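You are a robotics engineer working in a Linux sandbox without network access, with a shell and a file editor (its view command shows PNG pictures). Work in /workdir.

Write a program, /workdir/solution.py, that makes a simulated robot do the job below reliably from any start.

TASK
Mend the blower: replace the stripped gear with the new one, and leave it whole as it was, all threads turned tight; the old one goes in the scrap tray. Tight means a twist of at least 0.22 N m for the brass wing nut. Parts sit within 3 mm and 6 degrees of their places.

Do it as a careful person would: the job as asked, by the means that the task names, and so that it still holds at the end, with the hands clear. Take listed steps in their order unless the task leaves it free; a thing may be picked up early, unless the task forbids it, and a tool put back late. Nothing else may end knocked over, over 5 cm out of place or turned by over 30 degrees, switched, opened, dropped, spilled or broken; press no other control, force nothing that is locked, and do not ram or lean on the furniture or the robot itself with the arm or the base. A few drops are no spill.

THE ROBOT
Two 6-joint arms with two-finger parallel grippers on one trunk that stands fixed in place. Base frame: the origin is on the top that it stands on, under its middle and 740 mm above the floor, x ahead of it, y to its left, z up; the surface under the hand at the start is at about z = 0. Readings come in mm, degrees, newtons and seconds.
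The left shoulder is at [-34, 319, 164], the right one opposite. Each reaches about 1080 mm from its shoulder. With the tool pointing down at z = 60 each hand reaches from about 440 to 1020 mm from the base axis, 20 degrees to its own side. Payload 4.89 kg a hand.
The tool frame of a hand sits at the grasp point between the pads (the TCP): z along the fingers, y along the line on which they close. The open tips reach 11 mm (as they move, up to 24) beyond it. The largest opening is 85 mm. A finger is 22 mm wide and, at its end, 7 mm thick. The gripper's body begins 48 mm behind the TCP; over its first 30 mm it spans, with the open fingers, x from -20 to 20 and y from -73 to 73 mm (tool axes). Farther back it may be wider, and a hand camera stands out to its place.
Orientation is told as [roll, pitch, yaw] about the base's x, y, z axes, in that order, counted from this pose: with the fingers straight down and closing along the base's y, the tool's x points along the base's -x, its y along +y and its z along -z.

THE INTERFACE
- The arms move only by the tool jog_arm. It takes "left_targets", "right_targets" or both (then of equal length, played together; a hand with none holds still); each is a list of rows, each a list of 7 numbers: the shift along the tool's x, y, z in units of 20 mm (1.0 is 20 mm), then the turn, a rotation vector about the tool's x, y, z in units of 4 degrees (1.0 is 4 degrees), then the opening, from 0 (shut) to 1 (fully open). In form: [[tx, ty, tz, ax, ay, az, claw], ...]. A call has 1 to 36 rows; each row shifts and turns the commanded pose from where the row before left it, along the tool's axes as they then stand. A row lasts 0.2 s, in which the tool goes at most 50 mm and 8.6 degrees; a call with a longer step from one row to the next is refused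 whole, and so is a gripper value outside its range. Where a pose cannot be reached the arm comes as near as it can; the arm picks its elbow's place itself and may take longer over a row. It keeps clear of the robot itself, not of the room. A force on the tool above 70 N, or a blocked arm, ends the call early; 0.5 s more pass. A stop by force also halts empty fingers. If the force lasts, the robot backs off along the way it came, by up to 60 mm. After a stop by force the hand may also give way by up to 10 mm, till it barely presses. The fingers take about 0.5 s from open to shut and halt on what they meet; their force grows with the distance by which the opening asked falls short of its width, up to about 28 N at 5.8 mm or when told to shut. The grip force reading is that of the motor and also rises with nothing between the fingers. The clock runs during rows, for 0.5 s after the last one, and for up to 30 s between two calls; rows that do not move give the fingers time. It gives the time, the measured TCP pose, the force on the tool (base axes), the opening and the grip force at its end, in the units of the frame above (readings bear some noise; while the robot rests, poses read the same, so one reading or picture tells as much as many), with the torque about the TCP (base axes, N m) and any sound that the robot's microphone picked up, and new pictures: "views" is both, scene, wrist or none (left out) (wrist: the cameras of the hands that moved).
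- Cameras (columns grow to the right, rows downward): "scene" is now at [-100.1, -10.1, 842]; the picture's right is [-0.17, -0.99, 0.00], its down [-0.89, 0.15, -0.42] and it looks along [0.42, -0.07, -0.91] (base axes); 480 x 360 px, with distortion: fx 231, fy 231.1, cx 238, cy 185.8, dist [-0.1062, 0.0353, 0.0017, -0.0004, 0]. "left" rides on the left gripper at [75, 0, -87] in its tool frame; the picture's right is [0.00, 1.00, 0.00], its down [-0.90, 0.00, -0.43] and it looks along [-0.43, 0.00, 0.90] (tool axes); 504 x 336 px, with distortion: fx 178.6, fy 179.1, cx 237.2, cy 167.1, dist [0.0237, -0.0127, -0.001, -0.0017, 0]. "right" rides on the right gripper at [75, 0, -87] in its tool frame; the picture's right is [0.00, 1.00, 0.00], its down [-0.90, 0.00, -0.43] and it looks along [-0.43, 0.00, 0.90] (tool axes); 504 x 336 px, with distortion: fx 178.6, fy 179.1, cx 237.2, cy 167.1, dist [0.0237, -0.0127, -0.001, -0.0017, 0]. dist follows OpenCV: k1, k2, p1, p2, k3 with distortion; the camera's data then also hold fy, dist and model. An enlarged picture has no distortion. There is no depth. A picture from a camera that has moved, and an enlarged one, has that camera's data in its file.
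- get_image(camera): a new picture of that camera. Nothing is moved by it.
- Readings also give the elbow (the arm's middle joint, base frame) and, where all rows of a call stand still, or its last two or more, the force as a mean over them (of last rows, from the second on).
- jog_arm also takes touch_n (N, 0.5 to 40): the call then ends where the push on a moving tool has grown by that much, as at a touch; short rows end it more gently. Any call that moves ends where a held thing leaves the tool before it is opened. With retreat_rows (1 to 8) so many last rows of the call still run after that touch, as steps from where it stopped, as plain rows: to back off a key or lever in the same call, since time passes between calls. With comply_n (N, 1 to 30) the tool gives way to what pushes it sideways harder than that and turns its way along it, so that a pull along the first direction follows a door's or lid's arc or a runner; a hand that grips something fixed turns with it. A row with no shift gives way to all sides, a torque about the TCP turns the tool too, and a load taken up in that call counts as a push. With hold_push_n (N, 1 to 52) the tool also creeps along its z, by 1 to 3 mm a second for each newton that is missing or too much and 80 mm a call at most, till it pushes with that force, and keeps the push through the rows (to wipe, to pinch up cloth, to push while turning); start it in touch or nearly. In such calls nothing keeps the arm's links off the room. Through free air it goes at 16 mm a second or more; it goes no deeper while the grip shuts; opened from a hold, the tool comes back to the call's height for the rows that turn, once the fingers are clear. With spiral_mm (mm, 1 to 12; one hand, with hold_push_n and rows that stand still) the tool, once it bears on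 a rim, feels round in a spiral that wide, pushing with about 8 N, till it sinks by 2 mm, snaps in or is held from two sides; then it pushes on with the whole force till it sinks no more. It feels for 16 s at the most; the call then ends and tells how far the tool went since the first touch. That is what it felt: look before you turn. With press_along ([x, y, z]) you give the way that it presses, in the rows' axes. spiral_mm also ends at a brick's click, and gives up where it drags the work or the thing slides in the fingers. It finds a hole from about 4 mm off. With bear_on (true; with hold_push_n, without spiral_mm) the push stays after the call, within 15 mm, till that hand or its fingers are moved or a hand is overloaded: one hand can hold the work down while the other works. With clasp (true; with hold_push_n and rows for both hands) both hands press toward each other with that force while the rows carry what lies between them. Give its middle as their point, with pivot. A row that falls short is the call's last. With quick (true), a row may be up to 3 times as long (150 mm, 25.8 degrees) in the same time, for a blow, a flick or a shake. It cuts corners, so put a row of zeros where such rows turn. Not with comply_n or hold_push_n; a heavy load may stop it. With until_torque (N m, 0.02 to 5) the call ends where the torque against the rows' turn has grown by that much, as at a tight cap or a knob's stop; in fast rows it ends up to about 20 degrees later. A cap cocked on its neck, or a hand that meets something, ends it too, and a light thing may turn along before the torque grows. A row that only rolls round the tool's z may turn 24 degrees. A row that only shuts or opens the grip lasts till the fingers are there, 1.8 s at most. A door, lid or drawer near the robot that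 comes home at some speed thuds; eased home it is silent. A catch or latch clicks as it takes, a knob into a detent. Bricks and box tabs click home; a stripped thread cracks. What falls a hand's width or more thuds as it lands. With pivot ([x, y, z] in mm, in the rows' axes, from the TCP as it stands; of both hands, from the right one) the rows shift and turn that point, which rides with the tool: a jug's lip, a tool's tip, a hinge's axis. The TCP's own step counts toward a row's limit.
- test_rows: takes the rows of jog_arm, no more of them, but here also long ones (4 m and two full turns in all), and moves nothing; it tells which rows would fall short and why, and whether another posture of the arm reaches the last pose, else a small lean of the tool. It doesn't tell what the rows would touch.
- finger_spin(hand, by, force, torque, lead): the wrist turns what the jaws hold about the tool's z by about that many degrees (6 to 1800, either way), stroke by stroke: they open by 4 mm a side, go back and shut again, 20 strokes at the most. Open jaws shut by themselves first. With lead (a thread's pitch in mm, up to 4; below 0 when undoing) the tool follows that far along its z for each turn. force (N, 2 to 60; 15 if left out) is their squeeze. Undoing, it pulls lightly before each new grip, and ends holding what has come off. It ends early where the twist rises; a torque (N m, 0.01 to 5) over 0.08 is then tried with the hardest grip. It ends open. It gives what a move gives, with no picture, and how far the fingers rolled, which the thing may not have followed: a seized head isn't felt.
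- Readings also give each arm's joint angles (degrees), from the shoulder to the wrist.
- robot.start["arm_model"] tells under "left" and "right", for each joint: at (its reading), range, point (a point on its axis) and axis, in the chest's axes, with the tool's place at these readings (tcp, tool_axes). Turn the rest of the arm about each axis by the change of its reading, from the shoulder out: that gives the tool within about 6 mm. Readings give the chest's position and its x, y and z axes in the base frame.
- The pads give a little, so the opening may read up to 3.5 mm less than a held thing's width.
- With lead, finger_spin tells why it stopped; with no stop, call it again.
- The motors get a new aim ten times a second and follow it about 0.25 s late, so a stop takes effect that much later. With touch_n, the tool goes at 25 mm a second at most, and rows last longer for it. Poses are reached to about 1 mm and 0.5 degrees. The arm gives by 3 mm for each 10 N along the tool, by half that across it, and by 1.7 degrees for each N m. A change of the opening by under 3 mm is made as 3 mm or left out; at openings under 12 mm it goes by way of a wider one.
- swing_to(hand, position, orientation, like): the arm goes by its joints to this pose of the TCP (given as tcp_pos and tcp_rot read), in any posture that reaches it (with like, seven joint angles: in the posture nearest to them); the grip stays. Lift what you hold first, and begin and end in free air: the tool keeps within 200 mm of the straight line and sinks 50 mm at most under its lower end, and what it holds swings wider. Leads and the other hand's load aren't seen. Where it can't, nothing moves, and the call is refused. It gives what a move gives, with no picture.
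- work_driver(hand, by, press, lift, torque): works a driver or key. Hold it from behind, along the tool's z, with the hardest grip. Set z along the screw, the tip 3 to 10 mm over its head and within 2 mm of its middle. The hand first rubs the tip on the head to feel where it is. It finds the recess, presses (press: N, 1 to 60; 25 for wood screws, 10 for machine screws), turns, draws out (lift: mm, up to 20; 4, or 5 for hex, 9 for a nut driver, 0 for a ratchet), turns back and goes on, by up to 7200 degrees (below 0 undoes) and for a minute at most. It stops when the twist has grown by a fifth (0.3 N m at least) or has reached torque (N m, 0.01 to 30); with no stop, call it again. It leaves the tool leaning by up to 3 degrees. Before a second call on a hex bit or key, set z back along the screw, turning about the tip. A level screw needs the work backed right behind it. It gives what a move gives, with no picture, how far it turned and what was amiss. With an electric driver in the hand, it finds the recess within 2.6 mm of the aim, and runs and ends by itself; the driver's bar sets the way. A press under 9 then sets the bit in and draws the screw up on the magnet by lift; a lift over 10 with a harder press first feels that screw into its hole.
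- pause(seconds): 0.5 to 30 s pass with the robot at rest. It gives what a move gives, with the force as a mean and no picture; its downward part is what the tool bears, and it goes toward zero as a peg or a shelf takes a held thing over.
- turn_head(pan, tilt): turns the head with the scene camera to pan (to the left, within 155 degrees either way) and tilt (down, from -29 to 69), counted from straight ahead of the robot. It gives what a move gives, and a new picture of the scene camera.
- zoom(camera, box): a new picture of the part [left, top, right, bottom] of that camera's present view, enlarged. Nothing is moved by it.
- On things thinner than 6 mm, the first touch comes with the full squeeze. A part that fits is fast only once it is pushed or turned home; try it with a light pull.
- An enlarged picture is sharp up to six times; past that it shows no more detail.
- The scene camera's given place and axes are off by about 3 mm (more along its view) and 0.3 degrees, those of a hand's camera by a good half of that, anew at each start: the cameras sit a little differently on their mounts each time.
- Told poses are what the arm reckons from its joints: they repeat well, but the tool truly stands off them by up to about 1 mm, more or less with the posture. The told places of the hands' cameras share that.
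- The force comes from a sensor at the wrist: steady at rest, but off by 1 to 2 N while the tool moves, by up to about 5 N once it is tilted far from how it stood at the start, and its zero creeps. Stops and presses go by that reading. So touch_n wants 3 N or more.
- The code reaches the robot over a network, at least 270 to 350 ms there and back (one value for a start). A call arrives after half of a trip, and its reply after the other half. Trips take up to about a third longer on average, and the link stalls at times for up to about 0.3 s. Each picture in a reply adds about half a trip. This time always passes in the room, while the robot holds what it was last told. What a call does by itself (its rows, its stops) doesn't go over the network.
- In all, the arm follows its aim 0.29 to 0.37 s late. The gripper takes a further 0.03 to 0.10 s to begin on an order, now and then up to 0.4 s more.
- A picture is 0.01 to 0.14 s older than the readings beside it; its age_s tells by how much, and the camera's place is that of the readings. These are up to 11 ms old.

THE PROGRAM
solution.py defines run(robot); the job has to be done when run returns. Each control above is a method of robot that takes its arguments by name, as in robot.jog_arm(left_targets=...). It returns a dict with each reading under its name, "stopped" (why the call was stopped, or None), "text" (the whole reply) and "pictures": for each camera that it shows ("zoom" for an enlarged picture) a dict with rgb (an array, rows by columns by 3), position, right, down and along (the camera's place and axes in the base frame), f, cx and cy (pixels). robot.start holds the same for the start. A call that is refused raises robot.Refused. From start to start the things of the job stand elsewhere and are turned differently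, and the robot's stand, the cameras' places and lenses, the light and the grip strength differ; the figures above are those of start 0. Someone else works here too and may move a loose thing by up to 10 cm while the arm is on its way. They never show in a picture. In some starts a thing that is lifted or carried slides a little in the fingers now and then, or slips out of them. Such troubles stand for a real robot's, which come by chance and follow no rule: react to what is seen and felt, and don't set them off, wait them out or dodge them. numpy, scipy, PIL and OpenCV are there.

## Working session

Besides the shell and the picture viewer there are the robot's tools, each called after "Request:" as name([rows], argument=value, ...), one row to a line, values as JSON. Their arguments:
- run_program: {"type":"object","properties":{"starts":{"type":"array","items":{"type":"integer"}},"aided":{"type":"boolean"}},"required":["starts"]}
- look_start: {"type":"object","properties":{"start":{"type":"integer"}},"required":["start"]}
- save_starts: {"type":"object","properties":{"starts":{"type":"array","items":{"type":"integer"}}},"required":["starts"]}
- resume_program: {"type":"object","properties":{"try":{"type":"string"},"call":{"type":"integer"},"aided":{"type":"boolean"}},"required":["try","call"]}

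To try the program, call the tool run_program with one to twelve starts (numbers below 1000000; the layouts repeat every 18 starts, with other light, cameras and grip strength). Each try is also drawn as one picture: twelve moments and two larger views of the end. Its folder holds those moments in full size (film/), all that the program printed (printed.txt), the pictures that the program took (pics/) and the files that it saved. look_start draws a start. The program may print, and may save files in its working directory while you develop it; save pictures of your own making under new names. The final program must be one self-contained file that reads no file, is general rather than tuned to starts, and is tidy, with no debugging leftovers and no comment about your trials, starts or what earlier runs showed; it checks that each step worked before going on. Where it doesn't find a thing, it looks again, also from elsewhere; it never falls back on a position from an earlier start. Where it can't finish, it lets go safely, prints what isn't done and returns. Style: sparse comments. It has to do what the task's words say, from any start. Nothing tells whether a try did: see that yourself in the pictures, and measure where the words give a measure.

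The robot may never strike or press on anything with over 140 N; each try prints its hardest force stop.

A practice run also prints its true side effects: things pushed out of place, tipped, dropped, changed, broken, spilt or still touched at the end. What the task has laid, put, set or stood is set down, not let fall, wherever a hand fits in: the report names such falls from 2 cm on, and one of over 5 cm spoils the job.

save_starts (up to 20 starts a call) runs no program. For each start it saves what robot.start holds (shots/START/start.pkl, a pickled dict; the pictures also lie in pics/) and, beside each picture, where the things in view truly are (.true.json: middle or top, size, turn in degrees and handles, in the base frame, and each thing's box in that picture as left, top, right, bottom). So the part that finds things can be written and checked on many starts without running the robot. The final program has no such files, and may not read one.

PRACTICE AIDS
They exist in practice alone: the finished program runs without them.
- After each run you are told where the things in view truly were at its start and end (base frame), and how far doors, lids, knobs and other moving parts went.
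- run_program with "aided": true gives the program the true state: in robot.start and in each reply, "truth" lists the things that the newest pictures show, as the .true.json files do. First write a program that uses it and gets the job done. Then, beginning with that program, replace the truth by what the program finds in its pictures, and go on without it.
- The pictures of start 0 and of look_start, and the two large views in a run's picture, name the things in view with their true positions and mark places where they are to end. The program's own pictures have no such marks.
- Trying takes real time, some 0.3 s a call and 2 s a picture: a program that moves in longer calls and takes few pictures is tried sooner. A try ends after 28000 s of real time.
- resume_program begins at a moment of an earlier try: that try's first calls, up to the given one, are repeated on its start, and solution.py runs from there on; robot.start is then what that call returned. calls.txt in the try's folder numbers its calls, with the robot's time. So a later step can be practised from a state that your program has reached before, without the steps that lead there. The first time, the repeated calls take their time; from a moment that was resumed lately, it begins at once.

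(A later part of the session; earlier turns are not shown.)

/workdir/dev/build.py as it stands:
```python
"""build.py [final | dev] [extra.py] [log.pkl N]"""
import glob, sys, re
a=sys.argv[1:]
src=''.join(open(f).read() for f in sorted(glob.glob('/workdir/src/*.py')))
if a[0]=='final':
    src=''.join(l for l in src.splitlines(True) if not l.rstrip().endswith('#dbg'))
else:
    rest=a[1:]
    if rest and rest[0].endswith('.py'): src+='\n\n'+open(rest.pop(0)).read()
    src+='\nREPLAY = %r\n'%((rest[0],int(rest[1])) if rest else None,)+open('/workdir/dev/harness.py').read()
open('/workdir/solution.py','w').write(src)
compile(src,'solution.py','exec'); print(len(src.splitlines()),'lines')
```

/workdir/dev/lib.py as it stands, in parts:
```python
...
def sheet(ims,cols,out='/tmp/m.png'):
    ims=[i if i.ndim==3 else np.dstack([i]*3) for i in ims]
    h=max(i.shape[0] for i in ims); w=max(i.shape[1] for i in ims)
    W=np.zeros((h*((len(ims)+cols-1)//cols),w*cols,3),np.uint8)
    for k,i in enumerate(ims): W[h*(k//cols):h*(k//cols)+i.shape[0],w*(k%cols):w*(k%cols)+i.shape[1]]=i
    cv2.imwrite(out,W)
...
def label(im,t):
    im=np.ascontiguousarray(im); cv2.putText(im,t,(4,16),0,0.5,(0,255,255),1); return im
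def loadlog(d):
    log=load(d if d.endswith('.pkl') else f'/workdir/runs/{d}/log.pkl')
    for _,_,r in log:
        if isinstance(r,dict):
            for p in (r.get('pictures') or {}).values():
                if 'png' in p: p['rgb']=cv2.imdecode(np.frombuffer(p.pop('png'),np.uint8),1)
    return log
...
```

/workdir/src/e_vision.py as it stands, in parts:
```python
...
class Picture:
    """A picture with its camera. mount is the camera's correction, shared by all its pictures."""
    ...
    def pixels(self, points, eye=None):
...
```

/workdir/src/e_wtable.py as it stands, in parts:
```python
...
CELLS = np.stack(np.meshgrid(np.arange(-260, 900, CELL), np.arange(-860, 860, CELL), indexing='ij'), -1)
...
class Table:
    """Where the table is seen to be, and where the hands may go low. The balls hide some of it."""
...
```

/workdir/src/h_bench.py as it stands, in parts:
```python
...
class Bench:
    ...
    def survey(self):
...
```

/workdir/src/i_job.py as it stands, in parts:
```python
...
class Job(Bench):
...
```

```bash
cd /workdir; cut -c1-200 runs/013_start12/printed.txt | head -150
```

```text
[4 7s] find blower scene [ 192. -131.] 104 -> [ 206. -158.] -55 0.47
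[5 7s]   go left [ 36. 255. 685.] [ 45. 100. 763.   0.   0.   0.] 2 685
[7 11s]   go right [  36. -255.  685.] [ 45. 100. 763.   0.   0.   0.] 2 685
[9 16s] leaflet [752. 175.] 0 0.4
[10 16s] find scrap tray scene [278. 266.] 64 -> [275. 263.] 89 0.38
[11 16s] find new gear scene [ 294. -379.] 35 -> [ 295. -382.] 16 0.47
[11 16s] choose crank None ('left', 0, 0, 45)
[12 16s]   go left [ 234. -197.  228.] [  62.  627.  306.   -0.    0. -100.] 2 685
[14 27s]   sight blower [-5.55  3.23 -0.76  0.02  0.01 -0.39] 0.49
[15 27s]   go left [ 233. -191.  278.] [ 62. 620. 356.  -0.   0.  -0.] 2 278
[17 32s]   sight blower [ 1.81 -2.5   0.35  0.    0.03  0.12] 0.56
[18 32s]   go left [ 232. -194.  228.] [ 62. 623. 306.  -0.   0. 100.] 2 279
[20 37s]   sight blower [ 2.22  2.24 -0.54 -0.08 -0.05  0.24] 0.54
[20 37s] mount left [ 1.56 -0.92 -1.57 -0.22  0.12  0.04] [0.54, 0.58, 0.61] [ 206.44 -153.91   -1.03] -54.88 0.12
[21 37s]   go left [ 240. -202.  236.] [ 62. 645. 314.   0.   3.   7.] 2 236
[23 42s]   sight blower [-0.42  0.05  0.66  0.06  0.09 -0.07] 0.59
[29 53s]   gripped crank 19.9 [-0.1  0.5  0.8] [ 0.01 -0.01  0.02] [ 0.29  0.02 -0.39 -0.2   0.02  0.06]
[32 57s]   held crank [ 0.31 -0.14  0.43  0.08 -0.2   0.07] 0.42 0.65
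[33 57s]   go left [386. -60. 113.] [ 42. 586. 190.   1.   5.  12.] 2 237
[35 60s]   held crank [-0.28 -0.11  0.1   0.03 -0.6  -0.09] 0.63 0.74
[37 66s]   set down crank 0.1
[39 69s] choose wing nut None ('left', 270, 0, 8)
[40 69s]   go left [ 206. -154.  214.] [ 63. 576. 292.  -0.  -0. -82.] 2 214
[42 74s]   sight blower [ 0.41  0.08 -0.07 -0.09  0.07 -0.09] 0.57
[43 74s]   on blower wing nut [ 0.14 -0.18 -7.41 -1.7  -0.21  0.26] 0.66
[52 89s]   gripped wing nut 41.7 [ 0.  -0.1 -0.2] [0.01 0.02 0.  ] [ 0.26 -0.3  -0.34  0.25 -0.12  0.23]
[53 97s]   undone 173 [-3.5  0.8 -0.8] [-0.26 -0.05 -0.04] [ 205.8 -153.7  130.2] 41.7
[55 104s]   undone 353 [-3.  -0.5 -0.2] [ 0.02  0.06 -0.03] [ 206.1 -153.6  131. ] 41.7
[57 112s]   undone 533 [-3.5  0.8 -0.6] [-0.18 -0.03 -0.02] [ 205.8 -153.9  131.7] 41.7
[59 119s]   undone 713 [-3.1 -0.2 -0.3] [ 0.    0.04 -0.03] [ 205.9 -154.   132.2] 41.7
[61 127s]   undone 893 [-3.2  0.1 -0.4] [ 0.01  0.02 -0.05] [ 206.  -153.8  132.7] 41.7
[63 135s]   undone 1073 [-2.8 -0.8  0. ] [ 0.06  0.05 -0.02] [ 205.7 -153.9  133. ] 41.7
[65 142s]   undone 1253 [-3.6  0.8  1.5] [-0.08  0.06 -0.03] [ 206.1 -153.5  133.6] 41.7
[67 150s]   undone 1433 [-3.4  0.  -0.5] [ 0.   -0.01 -0.03] [ 206.  -153.8  134.1] 41.7
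[69 158s]   undone 1613 [-3.5  0.3  0. ] [ 0.01 -0.01 -0.05] [ 205.9 -153.7  134.9] 41.7
[71 166s]   undone 1793 [-3.2 -0.3  0. ] [ 0.02  0.03 -0.04] [ 206.1 -153.7  135.5] 42.1
[73 169s]   pull [-3.  -0.3  0.1] 4.5 [ 206.1 -153.7  135.5]
[76 178s]   undone 1973 [-2.8 -0.4  0.1] [ 0.03  0.05 -0.04] [ 206.  -153.6  135.9] 42.1
[78 181s]   pull [-2.9 -0.2  0.5] 4.9 [ 206.  -153.6  135.9]
[81 190s]   undone 2153 [-3.  -0.4 -0.1] [-0.02  0.06 -0.03] [ 206.  -153.8  136.6] 42.1
[83 194s]   pull [-3.1 -0.3  0. ] 7.0 [ 206.  -153.8  136.6]
[86 203s]   undone 2333 [ 0.1 -0.1  0.3] [-0.01  0.04  0.  ] [ 206.  -153.5  136.9] 42.1
[88 206s]   pull [ 0.1 -0.3  0. ] 1.0 [ 206.4 -153.5  139.5]
[92 211s]   held wing nut [-0.16  0.06  1.3   0.26 -0.75 -3.2 ] 0.34 0.68
[93 211s]   go left [380.  60. 114.] [ 32. 466. 192.  -0.   1.  -1.] 2 223
[95 215s]   held wing nut [-0.63 -0.5   0.06  0.11  0.5  -0.06] 0.32 0.66
[97 221s]   set down wing nut -1.2
[99 224s] choose cover None ('left', 0, 0, 5)
[100 224s]   go left [ 220. -173.  197.] [ 62. 600. 276.   0.   0.   7.] 2 198
[102 228s]   sight blower [-0.32  0.11 -0.02  0.09 -0.07  0.13] 0.63
[111 242s]   gripped cover 26.1 [ 0.3 -0.3 -0.3] [-0.03  0.09  0.04] [ 0.1  -0.3   0.7   0.01 -0.08  0.39]
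[114 247s]   held cover [-0.22 -0.22 -0.85  0.13 -0.18 -0.1 ] 0.44 0.66
[115 247s]   go left [583.  38. 115.] [ 24. 635. 193.  -0.   0.  -6.] 4 240
[117 254s]   held cover [0.12 0.11 0.17 0.02 0.16 0.15] 0.64 0.73
[119 259s]   set down cover -0.2
[121 263s] choose stripped gear scrap tray ('left', 0, 0, 5)
[122 263s]   go left [ 206. -153.  177.] [ 63. 576. 255.  -0.  -0.   8.] 4 180
[124 268s]   sight blower [-0.3  -0.38  0.42 -0.01  0.11 -0.08] 0.38
[132 282s]   gripped stripped gear 24.2 [ 2.3 -1.2 -0.1] [ 0.01 -0.05  0.  ] [-0.39  0.03  0.14 -0.4   0.01  0.11]
[135 287s]   held stripped gear [ 0.67 -0.    0.04  0.15 -0.44 -0.23] 0.19 0.36
[136 287s]   go left [276. 264. 127.] [  6. 232. 206.   0.   1.  15.] 4 180
[138 294s]   held stripped gear [ 0.2  -0.09  0.39  0.15  0.24 -0.01] 0.2 0.38
[139 294s]   sight scrap tray [ 5.78  0.9  -0.11  0.05 -0.03  0.37] 0.55
[141 301s]   set down stripped gear -0.0
[143 304s] choose new gear blower ('left', 280, 0, 8)
[144 304s]   go left [ 295. -382.  123.] [ 64. 825. 202.   0.   0.   0.] 2 128
[146 312s]   sight new gear [ 2.08  4.54 -0.17 -0.01 -0.01  0.03] 0.46
[148 315s]   sight new gear [ 0.11  0.12 -0.01 -0.    0.01 -0.11] 0.47
[156 327s]   gripped new gear 24.2 [ 0.4 -0.3  0.1] [0.09 0.11 0.01] [-0.33 -0.38  0.59 -0.2   0.01  0.18]
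[158 329s]   held new gear [ 0.24  0.36 -0.77  0.03 -0.41 -0.2 ] 0.31 0.54
[159 329s]   go left [ 206. -154.  177.] [ 63. 579. 255.   0.   1.   7.] 4 240
[161 334s]   held new gear [ 0.41 -0.21  0.02  0.28  0.12 -0.01] 0.24 0.55
[162 334s]   sight blower [-0.12  0.11  0.16 -0.   -0.01  0.14] 0.46
[167 349s]   lowered new gear 0.05 [ 0.4 -0.2 -1.9] [0.03 0.07 0.01] [-0.05  0.45 -0.05  0.41 -0.27  0.34]
[170 352s]   sight blower [ 0.26  0.11 -0.05  0.03  0.04 -0.03] 0.39
[171 352s]   on blower new gear [ 0.17  0.25  0.05 -0.35 -0.18 80.01] 0.43
[171 352s] choose cover blower ('left', 0, 0, 5)
[172 352s]   go left [583.  38. 116.] [ 24. 634. 194.  -0.   0.  -6.] 4 180
[174 359s]   sight cover [ 0.26 -0.89 -0.19 -0.01  0.06  0.14] 0.74
[176 362s]   sight cover [ 0.59  3.24  0.04 -0.01  0.01  2.18] 0.03
[176 362s] trouble: the cover is not where it was
[179 368s]   go left [580.  39. 290.] [ 24. 630. 368.  -0.   0.  -0.] 2 290
[182 370s] find cover left [518.  48.] 74 -> [502.  57.] -29 0.78
[182 370s] choose cover blower ('left', 0, 0, 5)
[183 370s]   go left [523.  45. 116.] [ 26. 580. 194.   0.   0.  -3.] 2 291
[185 376s]   sight cover [-0.02 -0.15 -0.18 -0.02  0.04  0.02] 0.76
[187 379s]   sight cover [-0.36  0.36  0.04 -0.03 -0.03  0.  ] 0.73
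[195 390s]   gripped cover 26.1 [-0.5 -0.3  0. ] [0.14 0.16 0.04] [ 0.18  0.    0.09 -0.05 -0.31 -0.27]
[197 392s]   held cover [-0.44 -0.2   0.2   0.2   0.22  0.25] 0.6 0.74
[198 392s]   go left [ 220. -173.  198.] [ 62. 599. 276.  -0.  -0.   8.] 4 240
[200 398s]   held cover [ 0.04  0.45 -0.05 -0.14 -0.01 -0.06] 0.46 0.67
[206 412s]   lowered cover -0.11 [ 0.  -0.2 -2. ] [-0.05  0.01  0.  ] [ 0.2   0.29  0.11 -0.12 -0.01 -0.08]
[209 415s]   sight blower [ 0.23 -0.22 -0.19  0.02 -0.07  0.11] 0.63
[210 415s]   on blower cover [ 0.02  0.01 -0.3   0.12 -0.13 -0.04] 0.63
[210 415s] choose wing nut blower ('left', 270, 0, 8)
[211 415s]   go left [380.  60. 112.] [ 32. 463. 190.  -0.   0.   2.] 2 197
[213 420s]   sight wing nut [ 0.2   0.01 -0.18 -0.1   0.02  0.36] 0.66
[215 423s]   sight wing nut [ 0.19  0.24 -0.32 -0.11  0.01 -0.15] 0.58
[223 435s]   gripped wing nut 41.7 [ 0.2  0.2 -0.2] [-0.01  0.04  0.  ] [-0.28 -0.67  0.02 -0.33 -0.09  0.12]
[225 437s]   held wing nut [-0.51 -0.22  0.32  0.84 -0.22 -1.08] 0.39 0.66
[226 437s]   go left [ 207. -154.  222.] [ 63. 574. 301.  -0.  -1. -83.] 2 223
[228 442s]   held wing nut [ 0.73  0.84 -0.01  0.14 -0.17  0.14] 0.16 0.71
[229 442s]   sight blower [ 0.21  0.02 -0.31 -0.12 -0.01  0.06] 0.57
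[234 452s]   lowered wing nut -0.98 [ 0.1 -0.2  0.8] [ 0.07 -0.01  0.01] [ 0.07  0.13  0.99  0.14 -0.23  0.25]
[237 456s]   sight blower [-0.27 -0.26 -0.04 -0.12 -0.02 -0.08] 0.55
[238 456s]   on blower wing nut [ 0.07 -0.09 -0.26 -1.71 -0.09 -0.94] 0.67
[238 456s] choose wing nut None ('left', 270, 0, 7)
[239 456s]   go left [ 207. -153.  221.] [ 62. 573. 300.   2.  -0. -84.] 2 222
[241 458s]   sight blower [ 0.34  0.19  0.21  0.07 -0.01  0.09] 0.59
[242 458s]   on blower wing nut [ 0.06 -0.11 -0.54 -1.74 -0.1  -1.07] 0.68
[249 472s]   gripped wing nut 41.7 [-3.3  4.3  0.7] [-0.05 -0.02  0.01] [-0.09 -0.28 -0.6   0.09  0.12 -0.06]
[251 475s]   screwed 7 [-3.5  4.9  3. ] [-0.03  0.01  0.04] [ 206.3 -153.7  136.9] 41.7 None
[253 478s]   pull [-3.7  4.6  3.2] 5.1 [ 206.3 -153.7  136.9]
[256 488s]   screwed 187 [-3.7  4.2  0.9] [ 0.02 -0.05  0.03] [ 206.1 -153.8  135.3] 41.7 None
[258 491s]   pull [-3.   4.1  1.3] 7.3 [ 206.1 -153.8  135.4]
[261 501s]   screwed 367 [-3.1  4.3  0.6] [-0.11 -0.03  0.04] [ 206.4 -153.7  134.9] 41.7 None
[263 504s]   pull [-2.5  3.6  0.2] 6.4 [ 206.4 -153.7  134.9]
[266 514s]   screwed 548 [-2.7  3.6  1. ] [0.03 0.07 0.03] [ 206.2 -153.7  134.8] 41.7 None
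[268 523s]   screwed 728 [-3.3  4.4  0.7] [-0.07 -0.02  0.04] [ 206.3 -153.8  133.7] 41.7 None
[270 531s]   screwed 908 [-3.4  0.4  0.2] [0.01 0.02 0.04] [ 206.1 -153.8  133.3] 41.7 None
[272 539s]   screwed 1088 [-0.3  4.6  0.5] [-0.06  0.    0.04] [ 206.4 -153.7  132.5] 41.7 None
[274 547s]   screwed 1268 [0.  4.4 0.4] [-0.04 -0.02  0.02] [ 206.4 -153.7  132. ] 41.7 None
[276 555s]   screwed 1448 [-0.1  3.8  0.1] [-0.02  0.03  0.04] [ 206.5 -153.7  131.5] 41.7 None
[278 563s]   screwed 1628 [-3.4  4.7  0.8] [-0.02 -0.01  0.04] [ 206.1 -154.   130.9] 41.7 None
[280 572s]   screwed 1809 [-0.6  4.9  1.1] [-0.04 -0.05 -0.01] [ 206.4 -153.8  130. ] 41.7 None
[283 588s]   screwed 1989 [-0.1  4.4  0. ] [-0.01  0.04  0.04] [ 206.4 -153.8  129.5] 41.7 None
[286 603s]   screwed 2168 [-3.1  4.2  0.7] [-0.02  0.01  0.08] [ 206.3 -153.8  128.7] 41.7 None
[288 609s]   screwed 2170 [-0.1  0.6  0.2] [ 0.01  0.02 -0.13] [ 206.8 -153.5  128.7] 41.7 stopped in row 3 (left hand): the torque grew by the amount asked; the commanded pose is now the measured one
[289 611s]   twist 87.5 [ 0.3 -0.1 -0.5] [0.02 0.05 0.12] 41.7
[290 613s]   twist 86.2 [ 0.2 -0.2  0.1] [0.02 0.04 0.14] 41.7
[291 614s]   twist 84.6 [ 0.4 -0.3 -0.3] [0.03 0.07 0.16] 41.7
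[292 616s]   twist 83.3 [-0.9  0.7  0.2] [-0.2  -0.12  0.14] 41.7
[293 618s]   twist 81.6 [ 1.  -1.4 -0.6] [-0.16  0.    0.15] 41.7
[294 620s]   twist 80.3 [ 0.1 -0.7 -0.6] [-0.19 -0.09  0.15] 41.7
[295 621s]   twist 78.5 [-0.5  1.6  2.3] [0.09 0.11 0.28] 41.7
[296 623s]   twist 77.3 [ 0.5 -0.7 -0.7] [-0.25 -0.03  0.17] 41.7
[297 625s]   twist 75.8 [ 0.2  0.4 -0.3] [-0.25 -0.05  0.24] 41.7
[298 626s]   twist 74.4 [ 0.4 -0.5 -0.1] [ 0.09 -0.02  0.29] 41.7
[299 628s]   twist 72.9 [ 0.2 -0.3 -0.9] [-0.19 -0.03  0.24] 41.7
[300 630s]   twist 71.4 [ 0.5 -2.1 -0.9] [-0.01 -0.06  0.28] 41.7
[301 632s]   twist 69.9 [-0.3  0.3  1.2] [0.29 0.02 0.32] 42.1
[302 633s]   twist 68.6 [0.  1.  0.7] [-0.2   0.04  0.35] 42.1
[305 637s]   sight blower [-0.07 -0.04 -0.18  0.03 -0.02 -0.08] 0.6
[306 637s]   on blower wing nut [  0.02   0.09  -8.05  -1.03  -1.46 154.72] 0.68
[306 637s] choose crank blower ('left', 0, 0, 5)
[307 637s]   go left [385. -60. 113.] [ 42. 585. 190.   1.   5.  12.] 2 214
[309 641s]   sight crank [ 0.32 -0.09 -0.08 -0.11  0.01  0.35] 0.59
[311 644s]   sight crank [-0.02  0.55  0.01  0.02 -0.01 -0.18] 0.56
[319 655s]   gripped crank 19.9 [ 0.8 -0.2 -0.2] [0.06 0.14 0.01] [0.3  0.27 0.61 0.02 0.2  0.07]
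[321 657s]   held crank [-0.82 -0.3  -0.74  0.14 -0.08  0.41] 0.01 0.75
```

View /workdir/runs/013_start12/film.png

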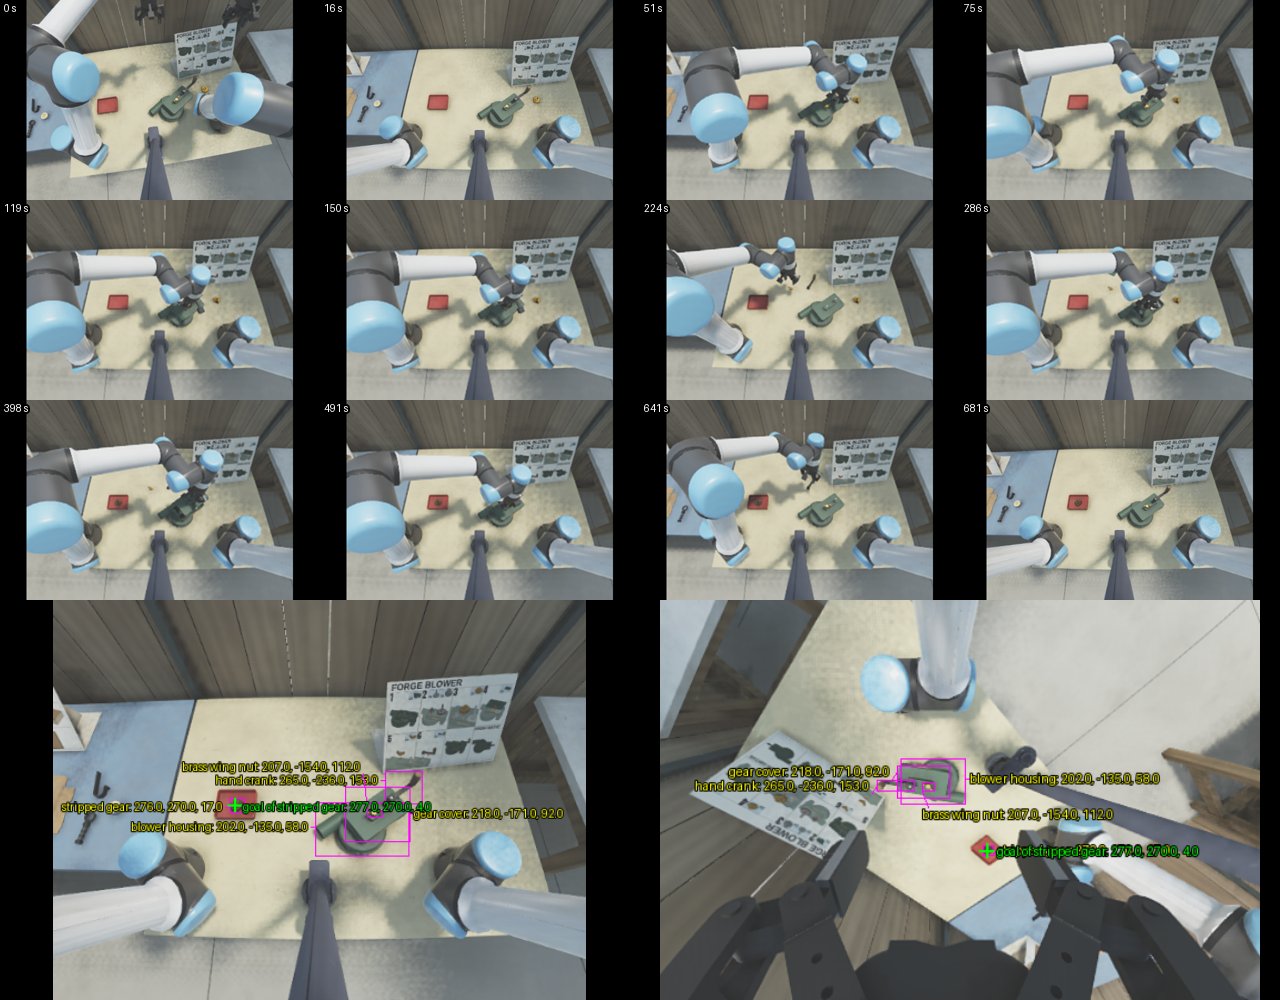

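```bash
cd /workdir; cut -c1-200 runs/013_start8/printed.txt | head -24; cd dev; cat > t_tab.py <<'EOF'
from lib import *
ims=[]
for d in sys.argv[1:]:
    L=loadlog(d)
    r=[r for n,k,r in L if n=='turn_head'][1 if not d.startswith('011') else 0]
    p=Picture(r['pictures']['scene'])
    t=Table(p,np.zeros((0,4)))
    im=np.ascontiguousarray(p.rgb[...,::-1]); im=cv2.resize(im,None,fx=1.5,fy=1.5)
    for c in cv2.findContours(np.uint8(t.top),cv2.RETR_LIST,cv2.CHAIN_APPROX_NONE)[0]:
        P=CELLS[c[:,0,1],c[:,0,0]]; uv=p.pixels(np.c_[P,np.zeros(len(P))])*1.5
        cv2.polylines(im,[np.int32(uv)],True,(255,0,255),1)
    ims.append(label(im,d))
sheet(ims,2)
EOF
python t_tab.py 013_start12 013_start8
```

```text
[4 6s] find blower scene [339. 175.] 104 -> [340. 160.] -110 0.48
[5 6s]   go left [ 36. 254. 685.] [ 45. 100. 763.   0.   0.   0.] 2 685
[7 13s] leaflet [ 547. -201.] -1 0.47
[8 13s] find scrap tray scene [283. 474.] 64 -> [280. 471.] 90 0.77
[9 13s] find new gear scene [ 364. -297.] 35 -> [ 363. -303.] 8 0.48
[9 13s] choose crank None ('left', 0, 0, 43)
[10 13s]   go left [324. 115. 228.] [  30.  380.  306.   -0.    0. -100.] 2 685
[12 22s]   sight blower [ 0.31 -1.45  0.23  0.02 -0.03  0.15] 0.55
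[13 22s]   go left [323. 116. 278.] [ 30. 379. 356.  -0.   0.  -0.] 2 278
[15 27s]   sight blower [ 0.28 -1.5   0.16 -0.07  0.02  0.09] 0.54
[16 27s]   go left [321. 116. 228.] [ 30. 378. 306.  -0.   0. 100.] 2 278
[18 32s]   sight blower [ 1.79  1.17 -0.05  0.07 -0.01 -0.03] 0.52
[18 32s] mount left [ 0.37  0.58  1.04 -0.06 -0.12 -0.04] [0.56, 0.53, 0.54] [338.32 159.24   0.3 ] -110.1 0.05
[19 32s]   go left [318. 104. 237.] [ 33. 392. 315.  -3.   1. -77.] 2 237
[21 40s]   sight blower [ 0.27 -0.25 -0.23 -0.04  0.01 -0.02] 0.58
[27 50s]   gripped crank 19.9 [0.3 1.1 0.4] [-0.06  0.15  0.01] [ 0.82 -0.47 -0.8  -0.12 -0.17  0.27]
[30 54s]   held crank [ 0.11  0.26 -0.49 -0.15 -1.03 -0.48] 0.25 0.51
[31 54s]   go left [365. -60. 112.] [ 43. 577. 189.   2.   6.  13.] 2 238
[33 59s]   held crank [-1.1   0.17  0.68 -0.11  0.44  0.03] 0.45 0.68
[35 64s]   set down crank 1.2
[37 68s] choose wing nut None ('left', 90, 0, 4)
[38 68s]   go left [338. 159. 214.] [ 23. 357. 292.   0.   0.   2.] 2 214
[40 71s]   sight blower [ 0.13  0.18  0.05  0.07  0.01 -0.08] 0.53
[41 71s]   on blower wing nut [-0.06 -0.12 -7.22  1.24 -0.4  -0.13] 0.62
```

View /tmp/m.png

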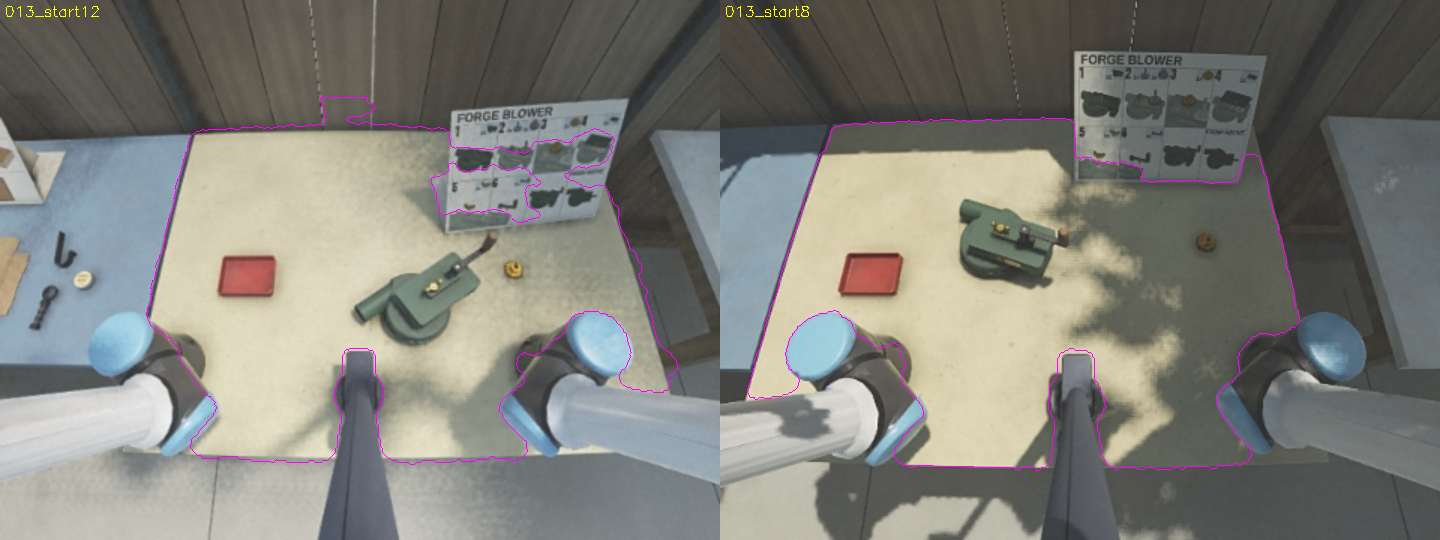

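```bash
cd /workdir; cat > dev/x_survey2.py <<'EOF'
def run(robot):
    job = Job(robot)
    try: job.survey()
    finally:
        for n in ('left','right'): job.link('get_image', camera=n)
EOF
python dev/build.py dev dev/x_survey2.py
```

```text
1531 lines
```

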